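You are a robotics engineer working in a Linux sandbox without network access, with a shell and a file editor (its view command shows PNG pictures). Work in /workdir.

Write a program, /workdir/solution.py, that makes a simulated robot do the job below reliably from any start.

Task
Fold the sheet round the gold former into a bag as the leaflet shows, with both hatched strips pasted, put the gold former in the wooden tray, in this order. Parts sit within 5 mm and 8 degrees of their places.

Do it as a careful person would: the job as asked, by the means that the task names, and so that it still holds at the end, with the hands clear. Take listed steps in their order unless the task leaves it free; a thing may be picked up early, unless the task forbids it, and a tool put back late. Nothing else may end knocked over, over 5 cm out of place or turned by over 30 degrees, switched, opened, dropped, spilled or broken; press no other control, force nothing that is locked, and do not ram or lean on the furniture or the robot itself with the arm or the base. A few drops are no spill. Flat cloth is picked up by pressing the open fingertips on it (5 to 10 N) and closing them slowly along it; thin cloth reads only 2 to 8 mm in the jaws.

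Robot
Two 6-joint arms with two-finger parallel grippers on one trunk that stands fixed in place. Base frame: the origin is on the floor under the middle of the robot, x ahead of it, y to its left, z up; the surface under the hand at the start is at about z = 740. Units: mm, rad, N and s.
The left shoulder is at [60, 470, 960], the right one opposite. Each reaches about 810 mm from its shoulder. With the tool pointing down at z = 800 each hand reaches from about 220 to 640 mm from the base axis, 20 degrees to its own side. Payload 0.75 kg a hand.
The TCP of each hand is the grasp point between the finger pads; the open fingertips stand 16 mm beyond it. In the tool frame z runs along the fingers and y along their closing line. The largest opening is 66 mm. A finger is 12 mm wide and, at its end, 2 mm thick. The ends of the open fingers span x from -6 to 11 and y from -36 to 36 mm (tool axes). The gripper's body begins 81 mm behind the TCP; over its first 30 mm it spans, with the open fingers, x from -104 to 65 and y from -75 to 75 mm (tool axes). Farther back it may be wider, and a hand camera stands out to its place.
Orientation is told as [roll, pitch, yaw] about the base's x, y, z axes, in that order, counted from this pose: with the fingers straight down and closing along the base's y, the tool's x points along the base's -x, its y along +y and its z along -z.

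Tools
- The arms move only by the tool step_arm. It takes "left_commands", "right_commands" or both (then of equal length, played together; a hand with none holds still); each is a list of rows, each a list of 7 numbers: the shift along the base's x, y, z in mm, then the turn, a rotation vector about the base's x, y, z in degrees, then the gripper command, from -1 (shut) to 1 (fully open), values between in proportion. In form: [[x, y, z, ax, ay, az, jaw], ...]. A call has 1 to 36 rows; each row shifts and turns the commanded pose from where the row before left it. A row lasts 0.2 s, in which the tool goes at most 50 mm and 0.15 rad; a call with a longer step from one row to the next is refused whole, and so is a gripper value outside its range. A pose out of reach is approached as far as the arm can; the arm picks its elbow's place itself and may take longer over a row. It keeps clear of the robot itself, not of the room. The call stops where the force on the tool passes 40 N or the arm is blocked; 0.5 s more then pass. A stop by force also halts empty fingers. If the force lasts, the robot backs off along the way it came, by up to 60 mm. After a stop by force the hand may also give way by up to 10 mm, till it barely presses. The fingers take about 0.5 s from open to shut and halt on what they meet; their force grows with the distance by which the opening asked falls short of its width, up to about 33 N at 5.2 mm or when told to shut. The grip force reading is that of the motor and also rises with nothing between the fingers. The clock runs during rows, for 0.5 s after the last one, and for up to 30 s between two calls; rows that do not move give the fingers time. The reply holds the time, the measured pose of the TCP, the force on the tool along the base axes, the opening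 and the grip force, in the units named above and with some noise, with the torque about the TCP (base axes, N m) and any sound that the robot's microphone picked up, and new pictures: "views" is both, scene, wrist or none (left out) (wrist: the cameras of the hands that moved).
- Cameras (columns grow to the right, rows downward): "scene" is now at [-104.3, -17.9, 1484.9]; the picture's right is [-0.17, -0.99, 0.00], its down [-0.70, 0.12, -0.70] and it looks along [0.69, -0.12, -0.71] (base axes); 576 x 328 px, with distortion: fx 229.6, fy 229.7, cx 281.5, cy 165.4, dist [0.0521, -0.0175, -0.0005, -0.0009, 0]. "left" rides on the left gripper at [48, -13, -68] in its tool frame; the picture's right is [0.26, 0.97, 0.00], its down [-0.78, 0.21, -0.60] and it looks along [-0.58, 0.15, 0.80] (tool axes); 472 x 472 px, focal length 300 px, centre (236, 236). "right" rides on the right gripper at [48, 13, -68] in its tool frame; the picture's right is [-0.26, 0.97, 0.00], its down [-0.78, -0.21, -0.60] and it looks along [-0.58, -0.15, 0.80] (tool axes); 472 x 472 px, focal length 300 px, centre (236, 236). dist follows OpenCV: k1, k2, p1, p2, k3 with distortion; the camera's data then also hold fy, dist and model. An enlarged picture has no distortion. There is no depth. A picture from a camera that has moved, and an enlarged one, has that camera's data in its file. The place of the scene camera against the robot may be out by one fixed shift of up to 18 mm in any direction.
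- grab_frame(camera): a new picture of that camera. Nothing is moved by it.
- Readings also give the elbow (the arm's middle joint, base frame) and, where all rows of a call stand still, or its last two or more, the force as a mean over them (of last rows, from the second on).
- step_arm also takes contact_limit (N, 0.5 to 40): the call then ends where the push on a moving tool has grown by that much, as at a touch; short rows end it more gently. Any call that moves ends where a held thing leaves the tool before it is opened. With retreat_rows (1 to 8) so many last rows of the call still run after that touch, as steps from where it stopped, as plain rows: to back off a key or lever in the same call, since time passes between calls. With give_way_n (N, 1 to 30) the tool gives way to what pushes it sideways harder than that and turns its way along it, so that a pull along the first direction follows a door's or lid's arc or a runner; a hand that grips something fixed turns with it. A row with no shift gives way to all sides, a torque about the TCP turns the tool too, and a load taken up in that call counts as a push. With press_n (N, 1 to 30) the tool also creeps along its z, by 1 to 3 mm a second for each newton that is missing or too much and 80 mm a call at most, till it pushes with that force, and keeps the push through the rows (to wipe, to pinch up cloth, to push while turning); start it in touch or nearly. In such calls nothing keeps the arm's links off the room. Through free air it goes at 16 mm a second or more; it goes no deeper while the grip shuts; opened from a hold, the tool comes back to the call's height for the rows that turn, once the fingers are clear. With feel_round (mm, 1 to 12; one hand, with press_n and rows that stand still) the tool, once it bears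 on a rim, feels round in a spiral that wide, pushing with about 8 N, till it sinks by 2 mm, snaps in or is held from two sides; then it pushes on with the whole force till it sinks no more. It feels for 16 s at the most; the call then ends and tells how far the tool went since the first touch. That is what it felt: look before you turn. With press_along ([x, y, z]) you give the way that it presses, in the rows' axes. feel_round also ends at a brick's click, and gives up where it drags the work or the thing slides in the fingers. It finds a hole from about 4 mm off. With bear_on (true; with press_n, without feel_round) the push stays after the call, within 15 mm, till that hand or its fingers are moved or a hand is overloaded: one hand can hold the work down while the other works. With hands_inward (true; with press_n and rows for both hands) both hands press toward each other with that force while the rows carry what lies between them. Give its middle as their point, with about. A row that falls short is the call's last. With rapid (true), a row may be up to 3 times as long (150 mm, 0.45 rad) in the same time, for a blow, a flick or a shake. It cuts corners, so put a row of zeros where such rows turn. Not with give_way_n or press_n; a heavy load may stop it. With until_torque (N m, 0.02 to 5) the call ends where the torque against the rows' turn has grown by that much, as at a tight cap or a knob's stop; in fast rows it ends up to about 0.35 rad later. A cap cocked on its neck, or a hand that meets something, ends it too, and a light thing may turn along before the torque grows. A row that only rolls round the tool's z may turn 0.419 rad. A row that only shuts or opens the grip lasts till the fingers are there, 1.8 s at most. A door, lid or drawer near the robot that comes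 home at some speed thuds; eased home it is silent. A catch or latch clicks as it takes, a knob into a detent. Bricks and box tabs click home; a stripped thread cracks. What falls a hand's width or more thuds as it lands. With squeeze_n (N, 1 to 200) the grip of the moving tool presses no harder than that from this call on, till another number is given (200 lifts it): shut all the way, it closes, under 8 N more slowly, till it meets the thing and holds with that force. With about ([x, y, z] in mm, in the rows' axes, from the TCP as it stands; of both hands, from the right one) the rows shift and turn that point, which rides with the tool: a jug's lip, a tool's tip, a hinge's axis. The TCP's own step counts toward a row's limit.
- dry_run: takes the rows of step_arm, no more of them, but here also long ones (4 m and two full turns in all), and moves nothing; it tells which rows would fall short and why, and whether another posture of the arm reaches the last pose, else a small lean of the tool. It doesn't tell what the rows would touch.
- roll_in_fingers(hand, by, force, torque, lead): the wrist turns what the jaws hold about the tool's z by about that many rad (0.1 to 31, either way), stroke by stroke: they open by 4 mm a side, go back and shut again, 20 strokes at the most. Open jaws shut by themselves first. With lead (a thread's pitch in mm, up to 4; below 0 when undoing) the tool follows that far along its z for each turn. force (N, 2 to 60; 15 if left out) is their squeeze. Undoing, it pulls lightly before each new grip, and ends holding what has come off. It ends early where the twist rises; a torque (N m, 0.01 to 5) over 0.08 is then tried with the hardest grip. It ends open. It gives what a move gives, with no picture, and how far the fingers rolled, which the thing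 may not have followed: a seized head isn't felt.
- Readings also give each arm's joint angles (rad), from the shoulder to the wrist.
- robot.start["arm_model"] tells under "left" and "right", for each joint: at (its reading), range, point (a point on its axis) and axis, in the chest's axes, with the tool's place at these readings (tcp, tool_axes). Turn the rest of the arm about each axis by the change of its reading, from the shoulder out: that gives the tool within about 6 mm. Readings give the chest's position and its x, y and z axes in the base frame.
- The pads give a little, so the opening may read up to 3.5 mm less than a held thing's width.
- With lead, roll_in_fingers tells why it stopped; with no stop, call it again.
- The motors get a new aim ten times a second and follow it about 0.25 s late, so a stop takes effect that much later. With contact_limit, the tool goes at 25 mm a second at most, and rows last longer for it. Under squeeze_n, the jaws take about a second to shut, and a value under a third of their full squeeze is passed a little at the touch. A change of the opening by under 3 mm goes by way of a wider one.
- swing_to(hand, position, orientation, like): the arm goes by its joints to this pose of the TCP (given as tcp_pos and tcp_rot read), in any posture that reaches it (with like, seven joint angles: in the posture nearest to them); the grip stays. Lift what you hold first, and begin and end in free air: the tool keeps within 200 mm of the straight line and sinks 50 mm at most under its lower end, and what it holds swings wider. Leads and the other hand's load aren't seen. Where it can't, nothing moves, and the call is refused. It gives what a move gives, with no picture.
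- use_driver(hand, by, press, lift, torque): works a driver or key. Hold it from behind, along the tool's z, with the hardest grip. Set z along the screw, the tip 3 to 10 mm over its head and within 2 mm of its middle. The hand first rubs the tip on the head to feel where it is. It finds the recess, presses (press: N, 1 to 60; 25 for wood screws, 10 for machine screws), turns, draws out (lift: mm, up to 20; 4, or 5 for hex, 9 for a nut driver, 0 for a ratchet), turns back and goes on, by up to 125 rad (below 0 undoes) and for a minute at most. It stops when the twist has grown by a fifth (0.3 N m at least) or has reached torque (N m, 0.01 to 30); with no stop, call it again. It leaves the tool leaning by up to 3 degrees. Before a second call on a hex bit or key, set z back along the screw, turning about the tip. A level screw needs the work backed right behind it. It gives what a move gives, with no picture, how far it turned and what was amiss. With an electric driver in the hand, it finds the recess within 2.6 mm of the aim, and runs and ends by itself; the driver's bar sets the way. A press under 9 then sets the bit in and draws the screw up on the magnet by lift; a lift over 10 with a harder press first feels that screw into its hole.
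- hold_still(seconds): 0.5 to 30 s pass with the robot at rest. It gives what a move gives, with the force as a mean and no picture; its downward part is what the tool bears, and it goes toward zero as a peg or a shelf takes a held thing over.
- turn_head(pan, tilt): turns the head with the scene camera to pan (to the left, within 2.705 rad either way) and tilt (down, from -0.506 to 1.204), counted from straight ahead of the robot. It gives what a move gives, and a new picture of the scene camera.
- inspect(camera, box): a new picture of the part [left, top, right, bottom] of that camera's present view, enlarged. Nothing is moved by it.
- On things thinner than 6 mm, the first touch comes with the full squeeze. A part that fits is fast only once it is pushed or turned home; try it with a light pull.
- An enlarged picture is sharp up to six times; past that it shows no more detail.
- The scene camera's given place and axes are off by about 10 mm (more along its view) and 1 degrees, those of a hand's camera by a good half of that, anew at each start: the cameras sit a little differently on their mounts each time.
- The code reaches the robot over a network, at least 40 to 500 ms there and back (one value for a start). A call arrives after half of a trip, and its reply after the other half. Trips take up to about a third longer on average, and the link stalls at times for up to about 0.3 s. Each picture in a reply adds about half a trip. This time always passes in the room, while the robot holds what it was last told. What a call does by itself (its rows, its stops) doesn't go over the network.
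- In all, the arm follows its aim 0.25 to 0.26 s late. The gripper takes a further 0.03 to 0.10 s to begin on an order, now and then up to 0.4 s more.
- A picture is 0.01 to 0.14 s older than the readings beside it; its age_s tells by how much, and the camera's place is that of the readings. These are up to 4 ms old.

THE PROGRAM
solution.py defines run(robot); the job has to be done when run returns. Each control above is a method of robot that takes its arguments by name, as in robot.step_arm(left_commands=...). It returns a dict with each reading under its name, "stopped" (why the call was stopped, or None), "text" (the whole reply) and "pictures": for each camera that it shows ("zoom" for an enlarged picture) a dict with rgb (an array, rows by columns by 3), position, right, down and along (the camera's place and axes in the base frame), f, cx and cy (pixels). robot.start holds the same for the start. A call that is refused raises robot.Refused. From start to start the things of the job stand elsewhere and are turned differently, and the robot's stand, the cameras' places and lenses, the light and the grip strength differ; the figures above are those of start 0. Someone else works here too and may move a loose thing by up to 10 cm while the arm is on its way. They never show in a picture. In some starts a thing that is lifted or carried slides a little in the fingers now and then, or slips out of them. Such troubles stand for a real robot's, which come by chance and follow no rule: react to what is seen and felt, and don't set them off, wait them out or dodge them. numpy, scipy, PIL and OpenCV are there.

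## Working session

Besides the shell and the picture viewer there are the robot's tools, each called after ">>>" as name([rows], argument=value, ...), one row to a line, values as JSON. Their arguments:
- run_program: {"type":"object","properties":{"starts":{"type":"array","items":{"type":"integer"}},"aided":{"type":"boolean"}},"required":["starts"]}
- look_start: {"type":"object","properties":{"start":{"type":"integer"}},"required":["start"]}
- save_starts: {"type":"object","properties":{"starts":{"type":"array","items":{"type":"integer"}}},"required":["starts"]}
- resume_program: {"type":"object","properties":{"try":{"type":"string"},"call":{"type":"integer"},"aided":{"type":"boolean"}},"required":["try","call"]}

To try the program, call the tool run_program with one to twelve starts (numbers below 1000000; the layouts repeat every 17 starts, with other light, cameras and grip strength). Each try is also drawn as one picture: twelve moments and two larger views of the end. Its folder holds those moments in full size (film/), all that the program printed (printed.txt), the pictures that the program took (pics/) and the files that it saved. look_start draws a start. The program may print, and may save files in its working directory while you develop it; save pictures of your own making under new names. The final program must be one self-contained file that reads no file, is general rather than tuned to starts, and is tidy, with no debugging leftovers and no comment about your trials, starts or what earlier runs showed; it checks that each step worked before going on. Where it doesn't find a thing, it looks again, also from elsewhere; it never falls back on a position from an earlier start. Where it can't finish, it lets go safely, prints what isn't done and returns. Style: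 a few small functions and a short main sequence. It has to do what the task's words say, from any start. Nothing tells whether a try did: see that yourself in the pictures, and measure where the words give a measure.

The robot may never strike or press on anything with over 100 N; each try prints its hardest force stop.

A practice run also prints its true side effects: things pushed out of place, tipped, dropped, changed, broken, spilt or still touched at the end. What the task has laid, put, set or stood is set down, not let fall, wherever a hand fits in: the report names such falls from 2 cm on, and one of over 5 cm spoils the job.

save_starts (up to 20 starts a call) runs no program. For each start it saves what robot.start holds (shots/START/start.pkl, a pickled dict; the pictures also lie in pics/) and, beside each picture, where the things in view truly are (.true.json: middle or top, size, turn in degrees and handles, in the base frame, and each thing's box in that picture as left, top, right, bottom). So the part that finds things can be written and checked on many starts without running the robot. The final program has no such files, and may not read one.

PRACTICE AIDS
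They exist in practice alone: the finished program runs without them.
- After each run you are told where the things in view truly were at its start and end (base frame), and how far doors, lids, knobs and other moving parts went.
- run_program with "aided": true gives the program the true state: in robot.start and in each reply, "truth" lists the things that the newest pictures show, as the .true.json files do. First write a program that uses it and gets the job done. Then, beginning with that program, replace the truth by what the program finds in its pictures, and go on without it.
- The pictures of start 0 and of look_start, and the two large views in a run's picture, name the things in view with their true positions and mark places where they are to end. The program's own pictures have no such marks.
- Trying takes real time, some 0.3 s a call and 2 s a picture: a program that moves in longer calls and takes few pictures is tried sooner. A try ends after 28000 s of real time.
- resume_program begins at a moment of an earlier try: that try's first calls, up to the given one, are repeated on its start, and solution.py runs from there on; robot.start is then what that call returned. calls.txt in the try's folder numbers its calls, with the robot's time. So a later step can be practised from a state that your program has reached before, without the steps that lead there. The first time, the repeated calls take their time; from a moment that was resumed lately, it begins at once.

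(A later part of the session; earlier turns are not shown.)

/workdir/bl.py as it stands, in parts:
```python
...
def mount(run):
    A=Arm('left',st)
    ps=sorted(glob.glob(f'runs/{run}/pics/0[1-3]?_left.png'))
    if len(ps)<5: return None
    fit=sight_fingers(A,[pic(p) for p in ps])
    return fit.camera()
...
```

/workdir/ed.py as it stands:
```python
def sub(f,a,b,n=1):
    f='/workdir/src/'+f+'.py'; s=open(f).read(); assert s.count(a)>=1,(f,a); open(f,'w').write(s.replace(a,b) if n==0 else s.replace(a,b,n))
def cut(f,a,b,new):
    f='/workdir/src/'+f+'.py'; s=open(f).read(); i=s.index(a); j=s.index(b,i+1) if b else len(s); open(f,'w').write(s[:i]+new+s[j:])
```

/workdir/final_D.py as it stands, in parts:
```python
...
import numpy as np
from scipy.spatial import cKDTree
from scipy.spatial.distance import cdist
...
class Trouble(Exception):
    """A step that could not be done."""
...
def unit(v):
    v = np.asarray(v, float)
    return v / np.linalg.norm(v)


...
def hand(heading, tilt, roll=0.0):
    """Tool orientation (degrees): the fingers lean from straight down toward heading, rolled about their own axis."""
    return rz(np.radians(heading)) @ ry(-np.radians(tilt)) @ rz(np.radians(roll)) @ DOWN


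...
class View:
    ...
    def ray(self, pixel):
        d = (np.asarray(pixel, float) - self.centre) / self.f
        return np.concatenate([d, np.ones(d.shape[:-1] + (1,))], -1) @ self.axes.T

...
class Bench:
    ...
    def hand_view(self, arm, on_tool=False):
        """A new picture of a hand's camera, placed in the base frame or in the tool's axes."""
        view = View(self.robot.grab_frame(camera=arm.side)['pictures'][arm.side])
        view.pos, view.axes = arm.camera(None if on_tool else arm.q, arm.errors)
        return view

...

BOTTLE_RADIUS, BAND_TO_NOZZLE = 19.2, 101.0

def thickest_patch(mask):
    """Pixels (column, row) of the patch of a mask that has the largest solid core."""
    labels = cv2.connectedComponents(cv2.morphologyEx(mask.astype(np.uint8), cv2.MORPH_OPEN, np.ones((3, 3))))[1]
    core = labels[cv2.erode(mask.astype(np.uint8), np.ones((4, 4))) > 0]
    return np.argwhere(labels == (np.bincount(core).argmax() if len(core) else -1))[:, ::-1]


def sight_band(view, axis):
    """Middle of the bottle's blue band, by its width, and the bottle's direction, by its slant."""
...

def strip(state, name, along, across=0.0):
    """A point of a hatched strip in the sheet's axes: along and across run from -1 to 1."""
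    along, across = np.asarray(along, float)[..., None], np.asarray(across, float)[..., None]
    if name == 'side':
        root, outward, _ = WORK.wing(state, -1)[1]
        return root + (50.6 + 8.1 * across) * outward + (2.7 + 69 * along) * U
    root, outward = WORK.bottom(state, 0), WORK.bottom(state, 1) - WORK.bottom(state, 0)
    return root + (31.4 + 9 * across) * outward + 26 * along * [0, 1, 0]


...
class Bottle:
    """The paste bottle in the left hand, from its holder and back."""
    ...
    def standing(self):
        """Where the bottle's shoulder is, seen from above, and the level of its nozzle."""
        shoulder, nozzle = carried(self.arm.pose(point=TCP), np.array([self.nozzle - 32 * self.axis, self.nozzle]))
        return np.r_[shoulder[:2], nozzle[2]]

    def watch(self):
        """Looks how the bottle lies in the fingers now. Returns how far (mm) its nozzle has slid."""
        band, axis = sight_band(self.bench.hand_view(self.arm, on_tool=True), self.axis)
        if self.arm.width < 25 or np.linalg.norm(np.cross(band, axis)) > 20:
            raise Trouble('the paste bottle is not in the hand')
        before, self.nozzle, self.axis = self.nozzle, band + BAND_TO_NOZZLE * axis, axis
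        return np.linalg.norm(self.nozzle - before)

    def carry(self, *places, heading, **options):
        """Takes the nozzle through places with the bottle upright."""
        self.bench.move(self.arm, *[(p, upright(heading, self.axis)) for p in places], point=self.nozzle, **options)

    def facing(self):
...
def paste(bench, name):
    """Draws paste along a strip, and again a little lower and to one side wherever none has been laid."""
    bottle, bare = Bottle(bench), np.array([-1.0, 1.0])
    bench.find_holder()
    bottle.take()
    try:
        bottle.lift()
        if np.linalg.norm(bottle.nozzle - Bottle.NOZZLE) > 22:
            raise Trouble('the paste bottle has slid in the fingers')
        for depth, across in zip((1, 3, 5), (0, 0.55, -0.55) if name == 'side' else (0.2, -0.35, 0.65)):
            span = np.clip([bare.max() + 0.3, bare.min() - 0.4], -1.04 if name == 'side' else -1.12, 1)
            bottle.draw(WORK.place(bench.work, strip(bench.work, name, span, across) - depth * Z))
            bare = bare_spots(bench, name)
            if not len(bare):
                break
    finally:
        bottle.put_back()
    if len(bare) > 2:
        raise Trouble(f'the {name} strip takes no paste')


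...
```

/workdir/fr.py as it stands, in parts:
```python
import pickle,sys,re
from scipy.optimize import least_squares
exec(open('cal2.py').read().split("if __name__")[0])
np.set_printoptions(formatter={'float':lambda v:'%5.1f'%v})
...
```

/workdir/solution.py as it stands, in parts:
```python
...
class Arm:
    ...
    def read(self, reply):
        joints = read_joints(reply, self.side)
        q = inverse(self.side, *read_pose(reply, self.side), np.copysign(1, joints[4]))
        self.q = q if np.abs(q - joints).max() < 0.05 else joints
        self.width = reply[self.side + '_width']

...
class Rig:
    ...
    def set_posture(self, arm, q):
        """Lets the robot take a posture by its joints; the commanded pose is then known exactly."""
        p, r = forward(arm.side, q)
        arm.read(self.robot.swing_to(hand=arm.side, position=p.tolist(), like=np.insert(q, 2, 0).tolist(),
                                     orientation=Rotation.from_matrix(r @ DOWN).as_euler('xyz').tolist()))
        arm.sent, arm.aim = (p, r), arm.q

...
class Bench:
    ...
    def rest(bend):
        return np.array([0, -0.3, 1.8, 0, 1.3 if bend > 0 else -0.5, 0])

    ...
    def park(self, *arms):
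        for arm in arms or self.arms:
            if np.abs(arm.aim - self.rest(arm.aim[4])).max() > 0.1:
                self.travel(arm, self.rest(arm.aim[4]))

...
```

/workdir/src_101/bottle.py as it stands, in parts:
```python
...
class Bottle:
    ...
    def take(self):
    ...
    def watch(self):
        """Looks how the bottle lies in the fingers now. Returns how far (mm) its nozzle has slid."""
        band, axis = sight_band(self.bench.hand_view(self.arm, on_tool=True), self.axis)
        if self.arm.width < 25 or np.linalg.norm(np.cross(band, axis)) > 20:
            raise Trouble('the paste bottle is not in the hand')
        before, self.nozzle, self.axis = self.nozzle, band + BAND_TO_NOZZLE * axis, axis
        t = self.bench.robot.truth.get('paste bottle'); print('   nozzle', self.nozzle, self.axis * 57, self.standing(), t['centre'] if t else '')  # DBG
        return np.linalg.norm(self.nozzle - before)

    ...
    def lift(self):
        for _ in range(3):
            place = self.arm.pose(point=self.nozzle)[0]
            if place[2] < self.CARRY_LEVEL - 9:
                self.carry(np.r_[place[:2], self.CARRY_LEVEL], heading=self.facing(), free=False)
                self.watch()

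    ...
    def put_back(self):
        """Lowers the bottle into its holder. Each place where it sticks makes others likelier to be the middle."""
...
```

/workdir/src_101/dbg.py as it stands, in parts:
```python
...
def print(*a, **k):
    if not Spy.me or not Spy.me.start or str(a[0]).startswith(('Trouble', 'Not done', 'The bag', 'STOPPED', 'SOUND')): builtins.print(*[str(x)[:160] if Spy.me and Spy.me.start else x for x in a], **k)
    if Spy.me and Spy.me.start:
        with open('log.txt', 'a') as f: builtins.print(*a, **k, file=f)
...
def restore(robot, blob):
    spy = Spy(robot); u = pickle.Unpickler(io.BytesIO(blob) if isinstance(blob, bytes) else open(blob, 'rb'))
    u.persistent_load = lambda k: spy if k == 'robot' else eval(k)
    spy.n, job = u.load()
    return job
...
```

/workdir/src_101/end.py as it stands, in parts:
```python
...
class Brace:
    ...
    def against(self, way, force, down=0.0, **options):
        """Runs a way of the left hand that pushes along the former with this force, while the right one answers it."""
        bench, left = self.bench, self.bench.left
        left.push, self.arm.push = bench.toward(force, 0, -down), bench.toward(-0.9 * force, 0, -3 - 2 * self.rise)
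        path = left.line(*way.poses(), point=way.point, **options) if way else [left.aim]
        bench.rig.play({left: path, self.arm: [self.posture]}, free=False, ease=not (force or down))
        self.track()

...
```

```bash
cd /workdir && cat > /tmp/e.py <<'E'
from ed import *
sub('base',"from scipy.spatial import cKDTree","from scipy.optimize import least_squares\nfrom scipy.spatial import cKDTree")
sub('bottle',"BOTTLE_RADIUS, BAND_TO_NOZZLE = 19.2, 101.0","BOTTLE_RADIUS, BAND_HEIGHT, BAND_TO_NOZZLE = 19.2, 5.6, 101.0")
sub('bottle','''def strip(state, name''','''def sight_rims(view, centre, axis):
    """The same by the band's two rims, for a view from so far above that its ends fade out."""
    pixels = thickest_patch(view.blue)
    columns = np.linspace(pixels[:, 0].min(), pixels[:, 0].max(), 60)[4:-4].astype(int)
    rows = [pixels[pixels[:, 0] == column, 1] for column in columns]
    rays = view.ray([[(c, r.min() - 0.5), (c, r.max() + 0.5)] for c, r in zip(columns, rows)])

    def misses(x):
        eye, down = view.pos - x[:3], unit(np.r_[x[3:], 1])
        start, way = np.cross(eye, down), np.cross(rays, down)
        a, b = (way ** 2).sum(2), way @ start
        inside = b ** 2 - a * (start @ start - BOTTLE_RADIUS ** 2)
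        reach = (-b - np.sign(inside) * np.sqrt(np.abs(inside))) / a
        return (eye @ down + reach * (rays @ down) - BAND_HEIGHT * np.array([0.5, -0.5])).ravel()
    x = least_squares(misses, np.r_[centre, axis[:2] / axis[2]], loss='soft_l1', f_scale=0.15).x
    return x[:3], unit(np.r_[x[3:], 1])


def strip(state, name''')
cut('bottle','''    def watch(self):''','''        t = self.bench''','''    def watch(self):
        """Looks how the bottle lies in the fingers now. Returns how far (mm) its nozzle has slid."""
        view, before = self.bench.hand_view(self.arm, on_tool=True), self.nozzle
        if not 25 < self.arm.width < 45:
            raise Trouble('the paste bottle is not in the hand')
        with suppress(Trouble):
            band, axis = sight_band(view, self.axis)
            if unit(band - view.pos) @ axis > 0.52:
                band, axis = sight_rims(view, band, axis)
            if np.linalg.norm(band) < 55:
                self.nozzle, self.axis = band + BAND_TO_NOZZLE * axis, axis
''')
sub('bottle',"self.standing(), t['centre'] if t else '')","self.standing(), (t['centre'], t['tilt']) if t else '', self.arm.width, self.arm.force)")
sub('bottle','''    def carry(self, *places''','''    def sits_well(self):
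        """Whether nozzle and band are both near their usual places in the hand."""
        nozzle, turn = self.nozzle - self.NOZZLE, self.axis - unit(self.NOZZLE)
        return max(np.linalg.norm(nozzle), np.linalg.norm(nozzle - BAND_TO_NOZZLE * turn)) < 22

    def carry(self, *places''')
sub('bottle',"if np.linalg.norm(bottle.nozzle - Bottle.NOZZLE) > 22:","if not bottle.sits_well():")
E
python /tmp/e.py 2>&1 || (cp /tmp/e.py e_.py && python e_.py); ls runs/084_start217/*.pkl; grep -n "^==" runs/084_start217/log.txt; cat src/end.py
```

```text
runs/084_start217/k009.pkl
runs/084_start217/k038.pkl
runs/084_start217/k093.pkl
runs/084_start217/k134.pkl
runs/084_start217/k144.pkl
runs/084_start217/k160.pkl
runs/084_start217/k211.pkl
runs/084_start217/k250.pkl
runs/084_start217/k303.pkl
runs/084_start217/k353.pkl
runs/084_start217/k361.pkl
runs/084_start217/k390.pkl
3:== look_round t=4 11 6 11 6 0 0 0 0 20 | sheet [439. 254.   0.] 29 t0 | former [375.3 238.    0. ] 29 t0   (8)
10:== gauging arms and cameras t=134 11 6 11 6 0 0 0 0 20 | sheet [-1.  -5.6  0. ] 1 t0 | former [-0.7 -5.6  0. ] 1 t0   (37)
50:== lay_out_sheet t=256 11 6 12 6 0 0 0 0 20 | sheet [ 2.3 -3.5  0. ] 1 t0 | former [ 2.7 -2.8  0. ] -0 t0   (92)
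74:== pasting the side strip t=320 11 6 10 6 0 0 0 0 20 | sheet [ 2.3 -3.5  0. ] 1 t0 | former [ 2.7 -2.8  0. ] -0 t0   (133)
77:== raising the sides t=355 48 7 48 7 0 0 0 0 20 | sheet [ 2.4 -4.5  0. ] 1 t0 | former [ 2.8 -3.8  0. ] 1 t0   (143)
80:== closing the back seam t=412 91 90 91 90 0 0 0 0 20 | sheet [ 2.4 -4.5  0. ] 1 t0 | former [ 2.8 -3.8  0. ] 1 t0   (159)
113:== hold_tube t=536 91 90 91 90 1 0 0 0 20 | sheet [-4.3 -2.1  1. ] 0 t0 | former [-3.7 -1.7  0. ] 0 t0   (210)
126:== folding tucks and points t=616 91 90 91 89 82 83 74 76 20 | sheet [-3.  -2.9  2. ] 1 t1 | former [-3.4 -2.4  1. ] 1 t1   (249)
153:== pasting and closing the bottom t=712 91 90 91 90 89 89 89 89 89 | sheet [-2.9 -2.8  1. ] 1 t0 | former [-3.2 -2.4  0. ] 1 t0   (302)
189:== taking the bag off the former t=798 91 90 91 90 89 89 89 89 89 | sheet [-207.1   -8.1    0. ] 1 t0 | former [-5.7 -0.1  0. ] -1 t0   (352)
191:== find_tray t=813 91 90 91 90 89 89 89 89 89 | sheet [-207.1   -8.1    0. ] 1 t0 | former [-3.9 -2.4 -1. ] -1 t0   (360)
205:== putting the former in the tray t=862 91 90 91 90 89 89 89 89 89 | sheet [-207.1   -8.1    0. ] 1 t0 | former [213.9  20.    4. ] 75 t0   (389)


# ---------------------------------------------------------------- the tube's end: tucks in, points down, bottom up

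END = np.array([-80.0, 0, 25])
BRACES = [Stroke([(126, 0, 80), (126, 0, 27)], 180, tilt, 180, 55, TCP) for tilt in (33, 27)]


class Brace:
    """The right hand holds the former by its handle. Its readings tell where the work yields to."""

    def __init__(self, bench, model):
        self.bench, self.arm = bench, bench.right
        take_handle(bench, self.arm, [stroke.at(bench.work) for stroke in BRACES], model, bench.work)
        p, r = self.arm.pose(point=TCP)
        self.marks = (WORK.place(bench.work, [END, (126, 0, 25)]) - p) @ r
        self.posture, self.rise = self.arm.aim, 0.0
        self.against(None, 0)

    def track(self):
        if self.arm.width < 20:
            raise Trouble('the handle has slipped out of the fingers')
        end, handle = carried(self.arm.pose(point=TCP), self.marks)
        u = unit((handle - end)[:2])
        self.bench.work[:3] = *end[:2] - END[0] * u, np.arctan2(u[1], u[0])
        self.rise = np.clip(handle[2] - TABLE - 26, 0, 4)

    def against(self, way, force, down=0.0, **options):
        """Runs a way of the left hand that pushes along the former with this force, while the right one answers it."""
        bench, left = self.bench, self.bench.left
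        left.push, self.arm.push = bench.toward(force, 0, -down), bench.toward(-0.9 * force, 0, -3 - 2 * self.rise)
        path = left.line(*way.poses(), point=way.point, **options) if way else [left.aim]
        bench.rig.play({left: path, self.arm: [self.posture]}, free=False, ease=not (force or down))
        self.track()

    def slide(self, distance, force=0.0, down=0.0):
        """Moves the former along its length, while the left hand stands."""
        p, r = self.arm.pose(self.posture, TCP)
        self.posture = self.arm.line((p + self.bench.toward(distance, 0, 0), r), point=TCP)[-1]
        self.against(None, force, down)


def take_handle(bench, arm, ways, model, state):
    """Shuts a hand on the former's handle at the second pose of one of the ways."""
    way = ways[bench.approach(arm, ways)]
    bench.confirm(model, state)
    bench.follow(arm, way[1:2], within=1.5)
    if not 22 < bench.grip(arm, 0) < 33:
        raise Trouble('the hand has missed the handle')


def flap_strokes(flap, roll, shift):
    """The blade lays a flap over by its far end, bears on it close to its crease, and draws back for a look."""
    s, heading, tilt, view = 1 if flap in (L_TUCK, L_POINT) else -1, 0, 55, (-138, 0, 24)
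    if flap in (L_TUCK, R_TUCK):
        lay = [(-130, 0, 66), (-101, 68, 66), (-101, 68, 24), (-98.5, 43, 24), (-90, 35, 24), (-83, 32, 24),
               (-100, 43, 24)]
        crease, heading, tilt = [(u, 45.5 + shift, 24) for u in (-92, -80, -78, -102)], -8 * s, 50
    elif flap in (L_POINT, R_POINT):
        lay = [(-130, 0, 64), (-112, 25, 64), (-100, 25, 62), (-98, 25, 50), (-92, 25, 45)]
        crease = [(u, 25, 46.2 - 0.65 * s - shift) for u in (-88, -81.5, -79.5, -104)]
    else:
        lay = [(-142, 0, 35), (-142, 0, 15), (-140, 0, 3), (-118, 0, 3), (-114, 0, 14), (-104, 0, 25)]
        crease, view = [(u, 0, 31) for u in (-93, -83, -81, -105)], (-130, 40 * np.sign(roll), 50)
    places = np.array(lay + crease + [(-126, 0.6 * crease[3][1], crease[3][2] + 6), view]) * [1, s, 1]
    return Stroke(places, np.r_[[0] * len(lay), [heading] * 3, 0, 0, 0], tilt, roll, OPEN, blade(roll))


def blade_reach(roll):
    """The outermost poses of all strokes at the tube's end."""
    keys = np.array([(-130, 0, 66, 0, 55), (-101, 68, 24, 0, 50), (-80, 45, 24, -8, 50), (-126, 27, 30, 0, 50),
                     (-140, 0, 3, 0, 55), (-130, 40 * np.sign(roll), 50, 0, 55), (-126, -27, 30, 0, 50),
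                     (-101, -68, 24, 0, 50), (-80, -45, 24, 8, 50), (-80, -25, 47, 0, 55)])
    return Stroke(keys[:, :3], keys[:, 3], keys[:, 4], roll, OPEN, blade(roll))


BLADE_ROLLS = (-90, 90)
# For each flap the force that sets it, and the least angle (degrees) at which it must stay.
PRESSES = {L_TUCK: (17, 63), R_TUCK: (17, 63), L_POINT: (21, 63), R_POINT: (23, 63), BOTTOM: (14, 80)}
ATTEMPTS = ((0, 0), (2, 2), (3.5, 3), (-1.5, 4))  # shift across the crease, and added force


def hooks(start, end, v):
    """One finger of the open hand comes down on the former behind the bag's mouth; the other stays above the bag."""
    keys = (start - 12, 78), (start, 60), (start, 48), (end - 15, 48)
    places = [(u, v, z) for u, z in keys]
    return [Stroke(places, heading, tilt, -12, OPEN, (8, -33.4, 16)) for heading, tilt in ((80, 45), (72, 38))]


def end_needs(bench):
    def in_sight(stations):
        sight = bench.eye.whole.pos - carried(frame(stations), END[None])[:, 0]
        return 3 * (23 - 41 * (sight * frame(stations)[1][..., 0]).sum(1) / sight[:, 2])

    def clear_lane(stations):
        lane = np.vstack([footprint(bench.work), box((-255, -190), (-51, 51), (1, 50))])
        return np.interp(room.clearance(lane, stations), (-99, -6, 0, 9), (-99, -4, 0, 27))
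    room = bench.room
    return [lambda s: 100 * (-np.sin(s[:, YAW]) - 0.5), lambda s: s[:, X] - 318, in_sight, clear_lane,
            lambda s: 0.5 * room.inset((-185, -75, 0), s),
            partial(room.best, bench.right, BRACES), partial(room.best, bench.left, hooks(87, -86, -25)),
            partial(room.best, bench.left, [*map(blade_reach, BLADE_ROLLS)]), partial(paste_room, bench, 'bottom')]


def fold_flap(bench, flap, roll, shift, force):
    """Folds one flap of the end and returns the angle (degrees) at which it stays."""
    stroke, left, brace = flap_strokes(flap, roll, shift), bench.left, bench.brace
    bench.follow(left, stroke.at(bench.work)[:3], step=12, within=1.5)
    bench.follow(left, stroke.at(bench.work)[3:-6], step=5, free=False)
    brace.track()
    way = stroke.at(bench.work)
    bench.follow(left, way[-6:-4], step=5, free=False, ease=False)
    brace.against(way[-4:-3], force, down=2)
    print('   tip', (left.pose(point=np.array(blade(roll)))[0] - bench.at(0, 0, 0)) @ rz(bench.work[YAW]), 'end z', carried(brace.arm.pose(point=TCP), brace.marks)[:, 2] - 765, 'F', left.force @ rz(bench.work[YAW]), brace.arm.force @ rz(bench.work[YAW]), shift, force)  # DBG
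    if flap == BOTTOM:
        bench.robot.hold_still(seconds=6)
    brace.against(way[-3:-2], 0)
    bench.follow(left, stroke.at(bench.work)[-2:])
    bench.work[flap] = np.radians(84)
    if flap == BOTTOM:
        bench.work[[L_TUCK, R_TUCK, L_POINT, R_POINT, BOTTOM]] = np.pi / 2
    fit = Fit(bench.hand_view(left), WORK, bench.work, 0, 0.02, 4, bench.at(*END)).refine((16, 8, 5, 3))
    bench.work[flap] = fit.scan(flap, np.radians(np.arange(0, 91 if flap == BOTTOM else 85, 6)))
    show(fit, f'flap{flap}'); tell(bench, f'seen {57.3 * bench.work[flap]:.0f}')  # DBG
    return np.degrees(bench.work[flap])


def fold_flaps(bench, flaps):
    """Folds those of some flaps that still stand open, in their order, each again and harder if it springs back."""
    roll = BLADE_ROLLS[bench.approach(bench.left, [blade_reach(roll).at(bench.work) for roll in BLADE_ROLLS])]
    for flap in flaps:
        force, enough = PRESSES[flap]
        angles = (fold_flap(bench, flap, roll, shift, force + more) for shift, more in ATTEMPTS)
        if np.degrees(bench.work[flap]) <= enough and not any(angle > enough for angle in angles):
            raise Trouble('a flap springs back')
    bench.park(bench.left)


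def close_bottom(bench):
    """The bottom strip is pasted only now, so that its paste is fresh when the flap comes up."""
    paste(bench, 'bottom')
    fold_flaps(bench, [BOTTOM])


class Hook:
    """A fingertip of the left hand that rests on the former's top, behind the bag's mouth."""

    def __init__(self, bench, start, end, v):
        self.bench, self.arm, self.brace, self.end = bench, bench.left, bench.brace, end
        ways = [stroke.at(bench.work) for stroke in hooks(start, end, v)]
        way = ways[bench.approach(self.arm, ways)]
        self.way = way[2:3]
        bench.follow(self.arm, way[1:2], within=1.5)
        bench.follow(self.arm, self.way, step=4, free=False, ease=False)
        self.brace.against(self.way, 0, down=4)
        self.way.places[0, 2] = self.tip()[2]

    def tip(self):
        return self.arm.pose(point=self.way.point)[0]

    def along(self, place):
        return (place - self.bench.at(0, 0, 0)) @ self.bench.toward(*U)

    def log(self):  # DBG
        bench, brace = self.bench, self.brace; F = rz(bench.work[YAW]); print('   ', round(self.along(self.way.places[0])), (self.tip() - bench.at(0, 0, 0)) @ F, carried(brace.arm.pose(point=TCP), brace.marks)[:, 2] - 765, self.arm.force @ F, brace.arm.force @ F, bench.work[:3] * [1, 1, 57.3])  # DBG
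    def drive(self):
        """Drives the mouth before it, and tells whether it got to its end.

        Both arms are led by a force that grows as the fingertip lags; else they would rise, and the bag would jam.
        """
        lag = 0
        with suppress(Trouble):
            while self.along(self.tip()) > self.end and lag < 24:
                self.way, force = self.way + self.bench.toward(-6, 0, 0), 11 + np.clip(lag, 0, 11)
                down = np.interp(self.along(self.way.places[0]), (-50, 0), (4 + 0.4 * force, 4))
                self.brace.against(self.way, -force, down, step=4)
                lag = self.along(self.tip()) - self.along(self.way.places[0])
                self.log()  # DBG
        return self.along(self.tip()) <= self.end

    def strip(self):
        """Holds the bag back while the last of the former is drawn out; a pushing arm would fling it away."""
        self.arm.aim = self.arm.q
        with suppress(Trouble):
            for _ in range(12):
                if self.along(self.tip()) > -82:
                    self.brace.slide(4, -12, down=9)
                    self.log()  # DBG

    def leave(self):
        back = self.tip() + self.bench.toward(5, 0, 0)
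        self.brace.against(Way(back + [0 * Z, 20 * Z], self.way.turns[[0, 0]], OPEN, self.way.point), 0)
        tell(self.bench, 'off', self.way.point)  # DBG


def make_room(bench):
    """Slides the work away from what stands behind the handle, as far as the arm reaches and the bag will have room."""
    with suppress(Trouble):
        for _ in range(6):
            shapes = HANDLE, box((-232,), (-51, 0, 51), (1,))
            behind, ahead = (bench.room.clearance(shape, bench.work[:3]) for shape in shapes)
            print('   room', behind, ahead)  # DBG
            if behind - 32 < min(ahead - 5, 0):
                bench.brace.slide(-5)


def push_bag_off(bench):
    """The push begins beside the right hand and ends on the middle line, where it does not cock the bag."""
    for _ in range(9):
        bench.park(bench.left)
        mouth = find_mouth(bench)
        if mouth < -72:
            return
        make_room(bench)
        hook = Hook(bench, min(mouth + 5, 88), 58, -25) if mouth > 58 else Hook(bench, mouth + 8, -60, 0)
        if hook.drive() and mouth <= 58:
            hook.strip()
        hook.leave()
    raise Trouble('the bag does not come off the former')


# ---------------------------------------------------------------- the former into the tray

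def handle_grip(u, heading, tilt, roll):
    """Down to the handle and up with it. The former's far end is raised more, as it may droop in the fingers."""
    return Stroke([(u, 0, z) for z in (80, 34, 68)], heading, tilt + np.r_[0, 0, 5 if heading else -5], roll, 55, TCP)


GRIPS = [handle_grip(u, heading, tilt, roll) for tilt in (10, 20, 0, 27, 35)
         for u, heading, roll in ((110, 180, 0), (115, 180, 180), (120, 0, 0)) if heading or tilt < 25]
MIDDLE = 33.7  # of the former with its handle, along u
PAD = np.array([3.0, 0, 6])  # what is held turns about this point of the tool
EXTRA_HEIGHTS = np.array([0, 40, 80, 120])


def carry_ways(start, end):
    """Ways that carry the former by its handle between two stations: level or in an arch, turning late or early."""
    share = np.r_[np.linspace(0, 1, 19), 1]
    a, b = (s[:2] + MIDDLE * rz(s[YAW])[:2, 0] for s in (start, end))
    for arch, lateness, stroke in product((0, 60), (2, 1, 0.6), GRIPS):
        yaws = start[YAW] + wrap(end[YAW] - start[YAW]) * share ** lateness
        way = stroke.riding(np.c_[a + np.outer(share, b - a) - MIDDLE * rz(yaws)[:, :2, 0], yaws])
        way.places[2:, 2] += arch * np.sin(np.pi * share)
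        way.places[-1], way.turns[-1] = stroke.at(end).places[1] + 4 * Z, stroke.at(end).turns[1]
        yield way


def best_carry(bench, start, ends):
    """Merit, arm, way and end of the best carry to one of some stations: it has room, and can be taken higher."""
    def merit(arm, way):
        room = bench.room.rate(arm, way + EXTRA_HEIGHTS[:, None, None] * Z, 1)[:, -1]
        return min(room[0], 5) + 0.5 * np.sum(room[1:] > 0)
    options = [(arm, way, end) for end in ends for way in carry_ways(start, end) for arm in bench.arms[::-1]]
    return max(((merit(*o[:2]), *o) for o in options), key=lambda o: o[0])


def headroom(bench, arm, block, may_slide):
    """How far the former, whose corners lay so in the tool's axes when it was gripped, now hangs above the table."""
    def hanging(slide, droop):
        return carried((p - slide * Z, r @ ry(droop)), block)

    def support(slide, droop):
        return votes[silhouette(view, hanging(slide, droop))].sum() - 8 * slide - 600 * abs(droop)
    p, r = arm.pose(point=PAD)
    view = bench.eye.look(p + r @ block.mean(0), 640)
    votes = np.where(view.gold, 1, np.where(view.dark | bench.hands_in(view), 0, -1))
    slide, droop = max(product(range(0, 25, 4), np.radians(np.arange(-54, 55, 1.5))), key=lambda o: support(*o))
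    t = bench.robot.truth.get('gold former'); print('   hang', slide, round(droop * 57.3), round(support(slide, droop)), round(carried((p - slide * Z, r @ ry(droop)), block)[:, 2].min() - TABLE), t and (t['tilt'], t['foot_top_z'][0] - 740), p); np.savez_compressed(f'v{bench.robot.n}_hang.npz', rgb=view.rgb, position=view.pos, right=view.axes[:, 0], down=view.axes[:, 1], along=view.axes[:, 2], f=view.f, cx=view.centre[0] + .5, cy=view.centre[1] + .5, state=np.vstack([p, r, block]))  # DBG
    if arm.width < 20 or slide > may_slide:
        raise Trouble('the former has slipped in the fingers')
    return hanging(slide, droop)[:, 2].min() - TABLE


def carry_former(bench, former, ends):
    """Carries the former in short legs, and the higher the more it droops. On trouble it goes back to its place."""
    _, arm, way, end = best_carry(bench, former, ends)
    take_handle(bench, arm, [way], FORMER, former)
    p, r = arm.pose(point=PAD)
    block, passed, extra = (FORMER.corners(bench.confirm(FORMER, former, within=16).state)[:8] - p) @ r, 3, 0
    try:
        for stop in range(3, len(way.places), 3):
            bench.follow(arm, way[passed - 1:stop] + extra * Z, step=12)
            passed = stop
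            while (lack := 32 - headroom(bench, arm, block, may_slide=9 + stop)) > 0 and extra < EXTRA_HEIGHTS[-1]:
                bench.follow(arm, way[stop - 1:stop] + (extra + lack + 6) * Z)
                extra += lack + 6
        bench.confirm_tray()
    except Trouble:
        bench.follow(arm, way[passed - 1:1:-1] + extra * Z, free=False)
        bench.follow(arm, way[1:2] + 8 * Z, step=4, free=False)
        raise
    bench.follow(arm, way[-1:], step=4, free=False)
    bench.grip(arm, 50)
    bench.park()
    bench.confirm(FORMER, end, within=18)


def put_former_in_tray(bench):
    """Where no hand can go all the way, the former is first set down at a better place."""
    tray, former = bench.room.tray, bench.search('former', FORMER, bench.work[:3]).state
    ends = [np.r_[tray[:2] - MIDDLE * rz(yaw)[:2, 0], yaw] for yaw in (tray[YAW] + np.pi, tray[YAW])]
    if best_carry(bench, former, ends)[0] < 0:
        stops = former + box((0, -50, 50), (-30, 0, -70, 25), (0, -0.4, 0.4, -0.8, 0.8))
        shape = np.vstack([box(np.linspace(-77, 93, 6), (-49, 49), (1,)), HANDLE])
        for stop in stops[bench.room.clearance(shape, stops) > 8]:
            if best_carry(bench, former, [stop])[0] > 0 and best_carry(bench, stop, ends)[0] > 4:
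                carry_former(bench, former, [stop])
                former = bench.search('former', FORMER, stop).state
                break
    carry_former(bench, former, ends)
```

```bash
cd /workdir && rm -f e_.py; grep -c sight_rims src/bottle.py; ./dev.sh; cat >> solution.py <<'E'
def run(robot):
    b = restore(robot, '/workdir/runs/084_start217/k250.pkl'); b.robot.n = 199
    for a in b.arms:
        a.errors = np.r_[a.errors, np.zeros(5)]; a.read(b.robot.hold_still(seconds=0.5))
    L = b.left
    L.errors[10:13] = np.array([46.2, -9.1, -60]) - L.mount[0]; L.errors[7:10] = 0
    b.rig.set_posture(L, b.rest(1))
    try:
        for k in range(2):
            bottle = Bottle(b); bottle.take()
            try:
                bottle.lift(); builtins.print('sits well', bottle.sits_well())
            finally:
                bottle.put_back()
            b.park(L)
    except Exception: builtins.print(traceback.format_exc()[-900:])
E
```

```text
2
```

>>> resume_program(try="101_start234", call=199, aided=true)

```text
start 234: the program ran to its end; ended at 627 s after 56 calls; force stops 0; side effects: bg former is still touched; picture: runs/102_start234/film.png
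truly, at the start (base frame, mm): white scored sheet middle [439.0, 254.0, 740.0], turned 119.0 degrees; gold former middle [409.0, 238.0, 765.0], turned 119.0 degrees; tray top [399.0, -35.0, 745.0], turned -98.0 degrees; paste bottle middle [380.0, 530.0, 821.0], turned -90.0 degrees; wooden tray middle [399.0, -35.0, 750.0], turned -98.0 degrees; white scored sheet right back flap middle [375.0, 367.0, 760.0], turned to 6.4 degrees (shut 90.0, open 0.0); white scored sheet right side flap middle [401.0, 320.0, 746.0], turned to 11.4 degrees (shut 90.0, open 0.0); white scored sheet right point flap middle [461.0, 412.0, 759.0], turned to -0.0 degrees (shut 90.0, open 0.0); white scored sheet right tuck flap middle [483.0, 365.0, 746.0], turned to -0.0 degrees (shut 90.0, open 0.0); white scored sheet left back flap middle [499.0, 142.0, 760.0], turned to 6.4 degrees (shut 90.0, open 0.0); white scored sheet left side flap middle [473.0, 188.0, 745.0], turned to 11.4 degrees (shut 90.0, open 0.0); white scored sheet bottom flap middle [528.0, 304.0, 748.0], turned to 19.9 degrees (shut 90.0, open 0.0); white scored sheet left tuck flap middle [555.0, 234.0, 745.0], turned to -0.0 degrees (shut 90.0, open 0.0)
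truly, at the end (base frame, mm): white scored sheet middle [434.0, 201.0, 740.0], turned 176.0 degrees; gold former middle [432.0, 169.0, 765.0], turned 176.0 degrees; tray top [399.0, -35.0, 745.0], turned -98.0 degrees; wooden tray middle [399.0, -35.0, 750.0], turned -98.0 degrees; white scored sheet left back flap middle [453.0, 199.0, 790.0], turned to 89.5 degrees (shut 90.0, open 0.0); white scored sheet right back flap middle [415.0, 202.0, 791.0], turned to 90.5 degrees (shut 90.0, open 0.0); white scored sheet right side flap middle [385.0, 204.0, 766.0], turned to 90.4 degrees (shut 90.0, open 0.0); white scored sheet left tuck flap middle [476.0, 279.0, 765.0], turned to 81.8 degrees (shut 90.0, open 0.0); white scored sheet right point flap middle [419.0, 286.0, 776.0], turned to 77.7 degrees (shut 90.0, open 0.0); white scored sheet left point flap middle [461.0, 284.0, 775.0], turned to 73.9 degrees (shut 90.0, open 0.0); white scored sheet bottom flap middle [442.0, 304.0, 748.0], turned to 19.7 degrees (shut 90.0, open 0.0); paste bottle middle [381.0, 531.0, 821.0], turned -78.0 degrees; finished printed bag middle [760.0, -80.0, 820.0], turned -98.0 degrees; leaflet middle [728.0, 348.0, 873.0], turned -88.0 degrees; finished printed bag middle [730.0, -230.0, 820.0], turned -107.0 degrees
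truly, parts that move: white scored sheet right back flap turns from 90 (shut) to 0 (open) degrees: 6.4 at the start, 5.4 to 90.9 on the way, 90.5 at the end; white scored sheet right side flap turns from 90 (shut) to 0 (open) degrees: 11.4 at the start, 9.3 to 90.4 on the way, 90.4 at the end; white scored sheet right point flap turns from 90 (shut) to 0 (open) degrees: -0 at the start, -0 to 90.5 on the way, 77.7 at the end; white scored sheet right tuck flap turns from 90 (shut) to 0 (open) degrees: -0 at the start, -0 to 89.8 on the way, 83.9 at the end; white scored sheet left back flap turns from 90 (shut) to 0 (open) degrees: 6.4 at the start, 6.4 to 89.5 on the way, 89.5 at the end; white scored sheet left side flap turns from 90 (shut) to 0 (open) degrees: 11.4 at the start, 11.4 to 91.7 on the way, 91.3 at the end; white scored sheet bottom flap turns from 90 (shut) to 0 (open) degrees: 19.9 at the start, 19.7 to 19.9 on the way, 19.7 at the end; white scored sheet left tuck flap turns from 90 (shut) to 0 (open) degrees: -0 at the start, -0 to 89.8 on the way, 81.8 at the end
sits well False
sits well True
```

```bash
cd /workdir; cut -c1-200 runs/102_start234/log.txt; ls runs/102_start234/pics | grep png | tr '\n' ' '
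```

```text
   band [392.6 521.  854. ]
   nozzle [47.1  0.4 68.9] [29.1  0.1 49. ] [386.1 525.2 760.1] ([380.0, 529.0, 821.0], 0) 36.3 [-0.4 -0.9 -0.5]
   nozzle [42.5  4.7 84.9] [13.2  2.5 55.4] [388.1 525.5 821. ] ([373.0, 532.0, 878.0], 16) 29.8 [ 1.2  0.9 -2.2]
   nozzle [44.6  5.1 85. ] [14.3  2.7 55.1] [394.  521.  832.5] ([387.0, 523.0, 893.0], 2) 29.8 [ 2.1  1.2 -1. ]
   nozzle [44.5  4.8 85. ] [14.2  2.6 55.1] [394.  520.9 832.6] ([387.0, 523.0, 893.0], 2) 29.8 [ 2.1  1.2 -1. ]
   nozzle [44.5  4.2 85.1] [14.2  2.2 55.1] [385.4 525.2 821.5] ([378.0, 528.0, 882.0], 1) 29.8 [ 1.8  0.  -1.1]
   nozzle [43.9  5.3 84.7] [13.8  2.8 55.2] [385.2 526.5 792.5] ([378.0, 529.0, 853.0], 1) 29.8 [-2.1  0.7 -3.8]
    stage 34 [-1.5 -1.  -0.5] [0. 0. 0.] [0. 0. 0.]
   nozzle [44.5  4.8 85.1] [14.2  2.5 55.1] [385.4 526.2 781.4] ([378.0, 528.0, 842.0], 1) 29.8 [ 4.   0.6 -1.8]
    stage 24 [-1.2 -1.4 -1.7] [1.  0.7 0.3] [0. 0. 0.]
   nozzle [44.2  5.  85. ] [14.1  2.7 55.2] [386.8 527.9 772.8] ([379.0, 530.0, 834.0], 1) 29.8 [ 0.3  0.3 -2.3]
    stage 13.5 [0.2 0.3 0.3] [1.9 1.7 1.5] [0. 0. 0.]
   nozzle [44.1  4.7 85. ] [14.   2.5 55.2] [386.3 526.8 766.2] ([379.0, 529.0, 827.0], 1) 29.8 [ 0.4 -0.7 -0.2]
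    stage 6.5 [-0.3 -0.8  0.7] [1.9 1.7 1.5] [0. 0. 0.]
   nozzle [44.2  4.9 85.1] [14.   2.6 55.2] [386.1 528.2 760.7] ([379.0, 530.0, 822.0], 1) 29.8 [-6.1 -1.6 -2.9]
    stage 1 [-0.5  0.7  0.6] [1.9 1.7 1.5] [0. 0. 0.]
   back {'name': 'paste bottle', 'centre': [379.0, 531.0, 821.0], 'size': [38.0, 38.0, 126.0], 'yaw': -77.0, 'tilt': 0, 'foot_top_z': [758.0, 884.0]}
   band [393.6 523.6 854. ]
   nozzle [49.6  0.1 68.6] [29.1 -0.5 49. ] [386.6 528.4 759.9] ([380.0, 532.0, 821.0], 1) 35.9 [ 0.4 -1.9  0.2]
   nozzle [50.  -0.4 68.3] [29.1 -0.7 49. ] [385.9 528.5 835.8] ([380.0, 532.0, 897.0], 2) 35.9 [ 4.   1.5 -1.1]
   nozzle [49.9 -0.5 68.3] [29.1 -0.7 49. ] [385.9 528.4 835.8] ([380.0, 532.0, 897.0], 2) 35.9 [ 4.   1.5 -1.1]
   nozzle [49.7 -0.5 68.6] [29.2 -0.7 49. ] [386.6 527.6 820.5] ([380.0, 532.0, 882.0], 2) 35.9 [ 2.4  1.7 -1.9]
   nozzle [49.7 -0.6 68.6] [29.2 -0.8 49. ] [385.3 526.9 792.7] ([379.0, 532.0, 854.0], 2) 35.9 [-2.1 -1.  -3.1]
    stage 34 [-1.3 -0.6 -0.3] [0. 0. 0.] [0. 0. 0.]
   nozzle [49.8 -0.5 68.4] [29.1 -0.7 49. ] [386.5 527.7 782.9] ([380.0, 532.0, 844.0], 2) 35.9 [-2.7 -4.2 -3.6]
    stage 24 [-0.1  0.1 -0.2] [0.9 0.4 0.2] [0. 0. 0.]
   nozzle [49.8 -0.6 68.6] [29.2 -0.8 48.9] [388.2 527.5 772.8] ([381.0, 532.0, 834.0], 2) 35.9 [ 1.4  2.2 -0.4]
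    stage 13.5 [ 1.6 -0.1  0.3] [0.9 0.4 0.3] [0. 0. 0.]
   nozzle [49.6 -0.4 68.7] [29.2 -0.7 49. ] [387.9 527.7 765.9] ([381.0, 532.0, 828.0], 2) 35.9 [-1.2 -2.5 -2. ]
    stage 6.5 [1.3 0.2 0.4] [0.9 0.4 0.3] [0. 0. 0.]
   nozzle [49.5 -0.1 68.8] [29.2 -0.6 49. ] [388.1 527.8 760.2] ([381.0, 532.0, 822.0], 2) 35.9 [-1.1 -1.1 -1.9]
    stage 1 [1.5 0.3 0.2] [0.9 0.4 0.3] [0. 0. 0.]
   back {'name': 'paste bottle', 'centre': [381.0, 531.0, 821.0], 'size': [38.0, 38.0, 126.0], 'yaw': -78.0, 'tilt': 0, 'foot_top_z': [758.0, 884.0]}
240_zoom.png 245_left.png 248_left.png 250_left.png 252_left.png 253_left.png 257_left.png 260_left.png 262_left.png 264_left.png 266_left.png 268_left.png 271_left.png 274_left.png 278_left.png 280_left.png 281_left.png 283_left.png 286_left.png 288_left.png 290_left.png 292_left.png 294_left.png 297_left.png 
```

```bash
cd /workdir && cat src/push.py src/room.py
```

```text
# ---------------------------------------------------------------- shifting the work to where the hands can get at it

class Push:
    """Fingertips bear on a point of the former and drive it, with its sheet, straight on or round a pivot."""
    SHARES = np.linspace(0, 1, 13)
    FARTHEST, WIDEST = 120, np.radians(72)

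    def __init__(self, contact, heading, pivot=None):
        self.ahead, self.pivot, self.strokes = rz(np.radians(heading))[:, 0], pivot, []
        self.sense = 0 if pivot is None else np.sign((contact[0] - pivot) * heading)
        for tilt in (25, 0):
            for aside in (0, 90, -90, 180) if self.sense else (0, 180):
                overhang = 0.4 - np.tan(np.radians(tilt)) * np.cos(np.radians(aside))
                touch = contact - self.ahead * (5 + 17 * max(overhang, 0))
                places = [touch - 10 * self.ahead + 55 * Z, touch - 10 * self.ahead, touch]
                self.strokes.append(Stroke(places, heading + aside, tilt, 0, 0 if self.sense else OPEN, (3, 0, 16)))

    def stations(self, start, shares=SHARES):
        turn = self.sense * self.WIDEST * shares
        if self.sense:
            local = np.c_[self.pivot * (1 - np.cos(turn)), -self.pivot * np.sin(turn), turn]
        else:
            local = np.outer(self.FARTHEST * shares, self.ahead)
        return carried((start, rz(start[..., YAW])), local)


TUBE_PUSHES = [Push((92.7, 0, 32), 180)] + [
    Push((u, v * sign, z), 90 * sign, pivot) for sign in (1, -1)
    for u, v, z, pivot in ((8, -49.5, 32, None), (133, -14, 22, -88), (-64, -49.5, 32, 110))]
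SHEET_PUSHES = TUBE_PUSHES + [Push((-77.3, 0, 32), 0)]
YAW_WEIGHT = np.array([1, 1, 130])


def footprint(state):
    """Points along the edges of the work, in its own axes."""
    corners = WORK.corners(np.r_[0, 0, 0, state[3:]]) - TABLE * Z
    panels = corners[16:56].reshape(-1, 4, 3)
    edges = [panels + (np.roll(panels, 1, 1) - panels) * k / 3 for k in range(3)]
    return np.unique(np.vstack([corners[8:16], np.reshape(edges, (-1, 3))]).round(), axis=0)


def least_room(needs, stations):
    """The least of the rooms that several needs have at each station."""
    room = np.full(len(stations), 20.0)
    for need in needs:
        hopeful = room > -8
        if hopeful.any():
            room[hopeful] = np.minimum(room[hopeful], need(stations[hopeful]))
    return room


def outcomes(bench, pushes, starts):
    """All that one push can do from these stations: rows of station, cost, and numbers of start, push and share."""
    shape, rows = footprint(bench.work), []
    for k, push in enumerate(pushes):
        stations = push.stations(starts)
        gap = np.minimum.accumulate(bench.room.clearance(shape, stations[:, 1:]), 1)
        ways = [stroke.riding(stations) for stroke in push.strokes]
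        room = np.max([bench.room.rate(arm, way, 1) for arm in bench.arms for way in ways], 0)[:, 3:]
        i, j = np.nonzero((gap > -6) & (room > 4))
        cost = 4 * np.maximum(6 - gap[i, j], 0) + 2 * np.maximum(12 - room[i, j], 0)
        rows.append(np.c_[stations[i, j + 1], cost, i, np.full(len(i), k), j + 1])
    return np.vstack(rows)


def first_push(bench, pushes, goals, needs, enough):
    """Beam search for a short row of pushes that ends at a good station; gives the first one and its share, if any."""
    tree = cKDTree(np.vstack([goals + [0, 0, 2 * np.pi * k] for k in (-1, 0, 1)]) * YAW_WEIGHT)
    beam = np.r_[bench.work[:2], wrap(bench.work[YAW]), np.zeros(4)][None]
    for depth in range(9):
        found = outcomes(bench, pushes, beam[:, :3])
        if not len(found):
            break
        if depth:
            parents = beam[found[:, 4].astype(int)]
            found[:, 3], found[:, 5:] = found[:, 3] + parents[:, 3], parents[:, 5:]
        distance = tree.query(found[:, :3] * YAW_WEIGHT)[0]
        near = found[distance < 20]
        room = least_room(needs, near[:, :3])
        if (room >= enough).any():
            best = near[np.where(room >= enough, room - 0.2 * near[:, 3] - 0.05 * near[:, 6], -np.inf).argmax()]
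            print('   plan', depth + 1, best[:3] * [1, 1, 57.3], best[3:])  # DBG
            return pushes[int(best[5])], int(best[6])
        found = found[np.argsort(distance + found[:, 3])]
        beam = found[np.sort(np.unique(np.round(found[:, :3] * YAW_WEIGHT / 35), axis=0, return_index=True)[1])[:30]]
    return None


def safe_share(bench, push, count):
    """Pushed by the handle, the flat sheet may also spin round its middle; the push ends while that has room too."""
    if bench.work[R_BACK] > 1 or not push.sense or push.pivot > 0:
        return count
    spins = bench.work[:3] + np.outer(push.sense * np.minimum(1.6 * push.WIDEST * push.SHARES[1:count + 1], 0.8), Z)
    return max(np.logical_and.accumulate(bench.room.clearance(footprint(bench.work), spins) > -4).sum(), 1)


def shove(bench, push, count):
    stations = push.stations(bench.work[:3])[:safe_share(bench, push, count) + 1]
    ways = [stroke.riding(stations) for stroke in push.strokes]
    arm = max(bench.arms, key=lambda a: bench.choose(a, ways)[0])
    way = ways[bench.approach(arm, ways)]
    bench.confirm(WORK, bench.work)
    bench.follow(arm, way[1:2])
    bench.follow(arm, way[2:], free=False)
    bench.work[:3] = stations[-1]
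    bench.lift(arm, *-8 * push.ahead)
    bench.park(arm)
    print('   pushed by', arm.side, 'to', stations[-1] * [1, 1, 57.3])  # DBG


def arrange(bench, pushes, needs, yaws):
    """Pushes the work about until it lies at one of these yaws (degrees) with room for what is to be done next."""
    grid = np.array(np.meshgrid(np.arange(330, 521, 13), np.arange(-80, 281, 13), np.radians(yaws))).reshape(3, -1).T
    room = least_room(needs, grid)
    enough = min(14, room.max() - 3)
    for _ in range(26):
        print('   stations', room.max(), enough, (room >= enough).sum(), least_room(needs, bench.work[None, :3]))  # DBG
        if least_room(needs, bench.work[None, :3])[0] >= max(min(enough - 1, 10), -5):
            return
        plan = first_push(bench, pushes, grid[room >= enough], needs, max(enough, -4))
        enough -= 0.4 if plan else 4
        if plan:
            shove(bench, *plan)
            bench.confirm_tray()
            bench.find_work()
    raise Trouble('the work cannot be pushed to where the hands can get at it')


# ---------------------------------------------------------------- keeping clear

OPEN = 66.0
HAND_BODY = np.vstack([box((-18, 25), np.linspace(-76, 76, 7), (-73, -100)),
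                       box((45, 65), (-25, 0, 25), (-66, -111)),
                       box((-115, -85, -55), (-25, 0, 25), (-93, -140)),
                       box((-30, 30), (0,), (-130, -165, -200, -230)),
                       box((-15, 15), (-28, 28), (-130, -165, -200, -230))])
FINGER_BODY = np.vstack([box((-4, 10), (1,), (16,)), box((-7, 12), (5,), (7,)), box((-9, 15), (9,), (-1,)),
                         box((-12, 17), (3, 13), (-10,)), box((-26, 31), (6, 27), (-45,))])
DECK_FRONT, DECK_TOP = 180.0, 842.0
HOLDER_INSET = 220.0  # how far the holder stands behind the table's front edge


def hand_points(jaw):
    finger = FINGER_BODY + [0, jaw / 2, 0]
    return np.vstack([finger, finger * [1, -1, 1], HAND_BODY])


def carried(pose, points):
    """Points that ride with a pose, or with each of an array of poses."""
    return pose[0][..., None, :] + points @ np.swapaxes(pose[1], -1, -2)


def frame(station):
    """The pose of a thing that lies on the table at x, y and yaw."""
    return station[..., :3] * [1, 1, 0] + TABLE * Z, rz(station[..., YAW])


def outside(*gaps):
    """Distance from a body, given how far each point lies beyond each of its bounds."""
    gaps = np.array(gaps)
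    return np.sqrt((np.maximum(gaps, 0) ** 2).sum(0)) + np.minimum(gaps.max(0), 0)


class Way:
    """The poses that one point of a hand runs through in the base frame, with the jaws at some opening."""

    def __init__(self, places, turns, jaw, point):
        self.places, self.turns, self.jaw, self.point = places, turns, jaw, point

    def __getitem__(self, part):
        return Way(self.places[part], self.turns[part], self.jaw, self.point)

    def __add__(self, shift):
        return Way(self.places + shift, self.turns, self.jaw, self.point)

    def poses(self):
        return zip(self.places, self.turns)


class Stroke:
    """A way in the axes of the work. Heading, tilt and roll hold for all of its places, or are given for each."""

    def __init__(self, places, heading, tilt, roll=0, jaw=OPEN, point=TIP):
        self.places, self.jaw, self.point = np.array(places, float), jaw, np.array(point, float)
        self.turns = np.broadcast_to(hand(heading, tilt, roll), (len(self.places), 3, 3))

    def at(self, station):
        base = frame(station)
        return Way(carried(base, self.places), base[1][..., None, :, :] @ self.turns, self.jaw, self.point)

    def riding(self, stations):
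        """The way at the first of a row of stations, whose end then goes along with the work to the others."""
        way = self.at(stations)
        return Way(np.concatenate([way.places[..., 0, :-1, :], way.places[..., -1, :]], -2),
                   np.concatenate([way.turns[..., 0, :-1, :, :], way.turns[..., -1, :, :]], -3), self.jaw, self.point)


class Room:
    """What stands round the work: holder with bottle, tray, the leaflet and other things at the back."""

    def __init__(self):
        self.holder = self.tray = np.array([-500.0, 0, 0])  # out of the way until they have been seen
        self.seat = self.holder  # where the left hand has found the bottle in the holder
        self.back = 540.0

    def gaps(self, points, floor=5):
        """Distance of each point from the nearest of these things, with the tray filled up to floor."""
        x, y, z = np.moveaxis(points - TABLE * Z, -1, 0)
        across = np.hypot(x - self.holder[0], y - self.holder[1])
        local = np.abs((points[..., :2] - self.tray[:2]) @ rz(self.tray[2])[:2, :2])
        rim = outside(local[..., 0] - 142, local[..., 1] - 72)
        return np.min([outside(across - 40, z - 7), outside(across - 29, z - 74), outside(across - 22, z - 144),
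                       outside(np.abs(rim) - 3, z - 20), outside(rim, z - floor),
                       outside(self.back + 0.3 * z - x, -60 - y, z - 280), outside(self.back + 130 - x, z - 180),
                       outside(x - DECK_FRONT, z + TABLE - DECK_TOP)], axis=0)

    def hand_gap(self, arm, q, jaw):
        """Distance of a hand from these things and from the robot's deck, and of its body from the table."""
        shape = hand_points(jaw)
        points, read = carried(arm.pose(q, TCP), shape), carried(forward(arm.side, q), shape)
        deck = outside(read[..., 0] - DECK_FRONT, read[..., 2] - DECK_TOP)
        table = np.where(shape[:, 2] < -50, points[..., 2] - TABLE, np.inf)
        return np.min([self.gaps(points), deck, table], axis=(0, -1))

    def rate(self, arm, way, bend):
        """How comfortably (mm of room, the joints' leeway counted alike) an arm gets as far as each pose of a way."""
        q = arm.solve(way.places, way.turns, way.point, bend)
        smooth = np.logical_and.accumulate((np.abs(np.diff(q, axis=-2, prepend=q[..., :1, :])) < 1.6).all(-1), -1)
        room, q = np.full(smooth.shape, -99.0), q[smooth]
        room[smooth] = np.minimum(100 * leeway(q), self.hand_gap(arm, q, way.jaw))
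        return np.minimum.accumulate(room, -1)

    def best(self, arm, strokes, stations):
        """The room that an arm has for the best of several strokes, at each of an array of stations of the work."""
        return np.max([self.rate(arm, s.at(stations), bend)[..., -1] for s in strokes for bend in (1, -1)], 0)

    def inset(self, point, stations):
        """How far a point of the work lies behind the table's front edge."""
        return carried(frame(stations), np.array([point]))[..., 0, X] - self.holder[X] + HOLDER_INSET

    def clearance(self, shape, stations):
        gaps = self.gaps(carried(frame(stations), shape), floor=20)
        return np.minimum(gaps.min(-1), self.inset((15, 0, 0), stations) - 35)


def raised(arm, q, height):
    """The posture q with its wrist lifted to a height, and drawn in where it would be out of reach."""
    wrist = links(arm.side, q)[1] - SHOULDER[arm.side]
    wrist[2] = max(wrist[2], height - SHOULDER[arm.side][2])
    far = np.linalg.norm(wrist[:2])
    wrist[:2] *= np.clip(far, 240, np.sqrt(560 ** 2 - wrist[2] ** 2)) / far
    return np.r_[inverse(arm.side, SHOULDER[arm.side] + wrist - HAND * Z, DOWN)[:3], q[3:]]
```

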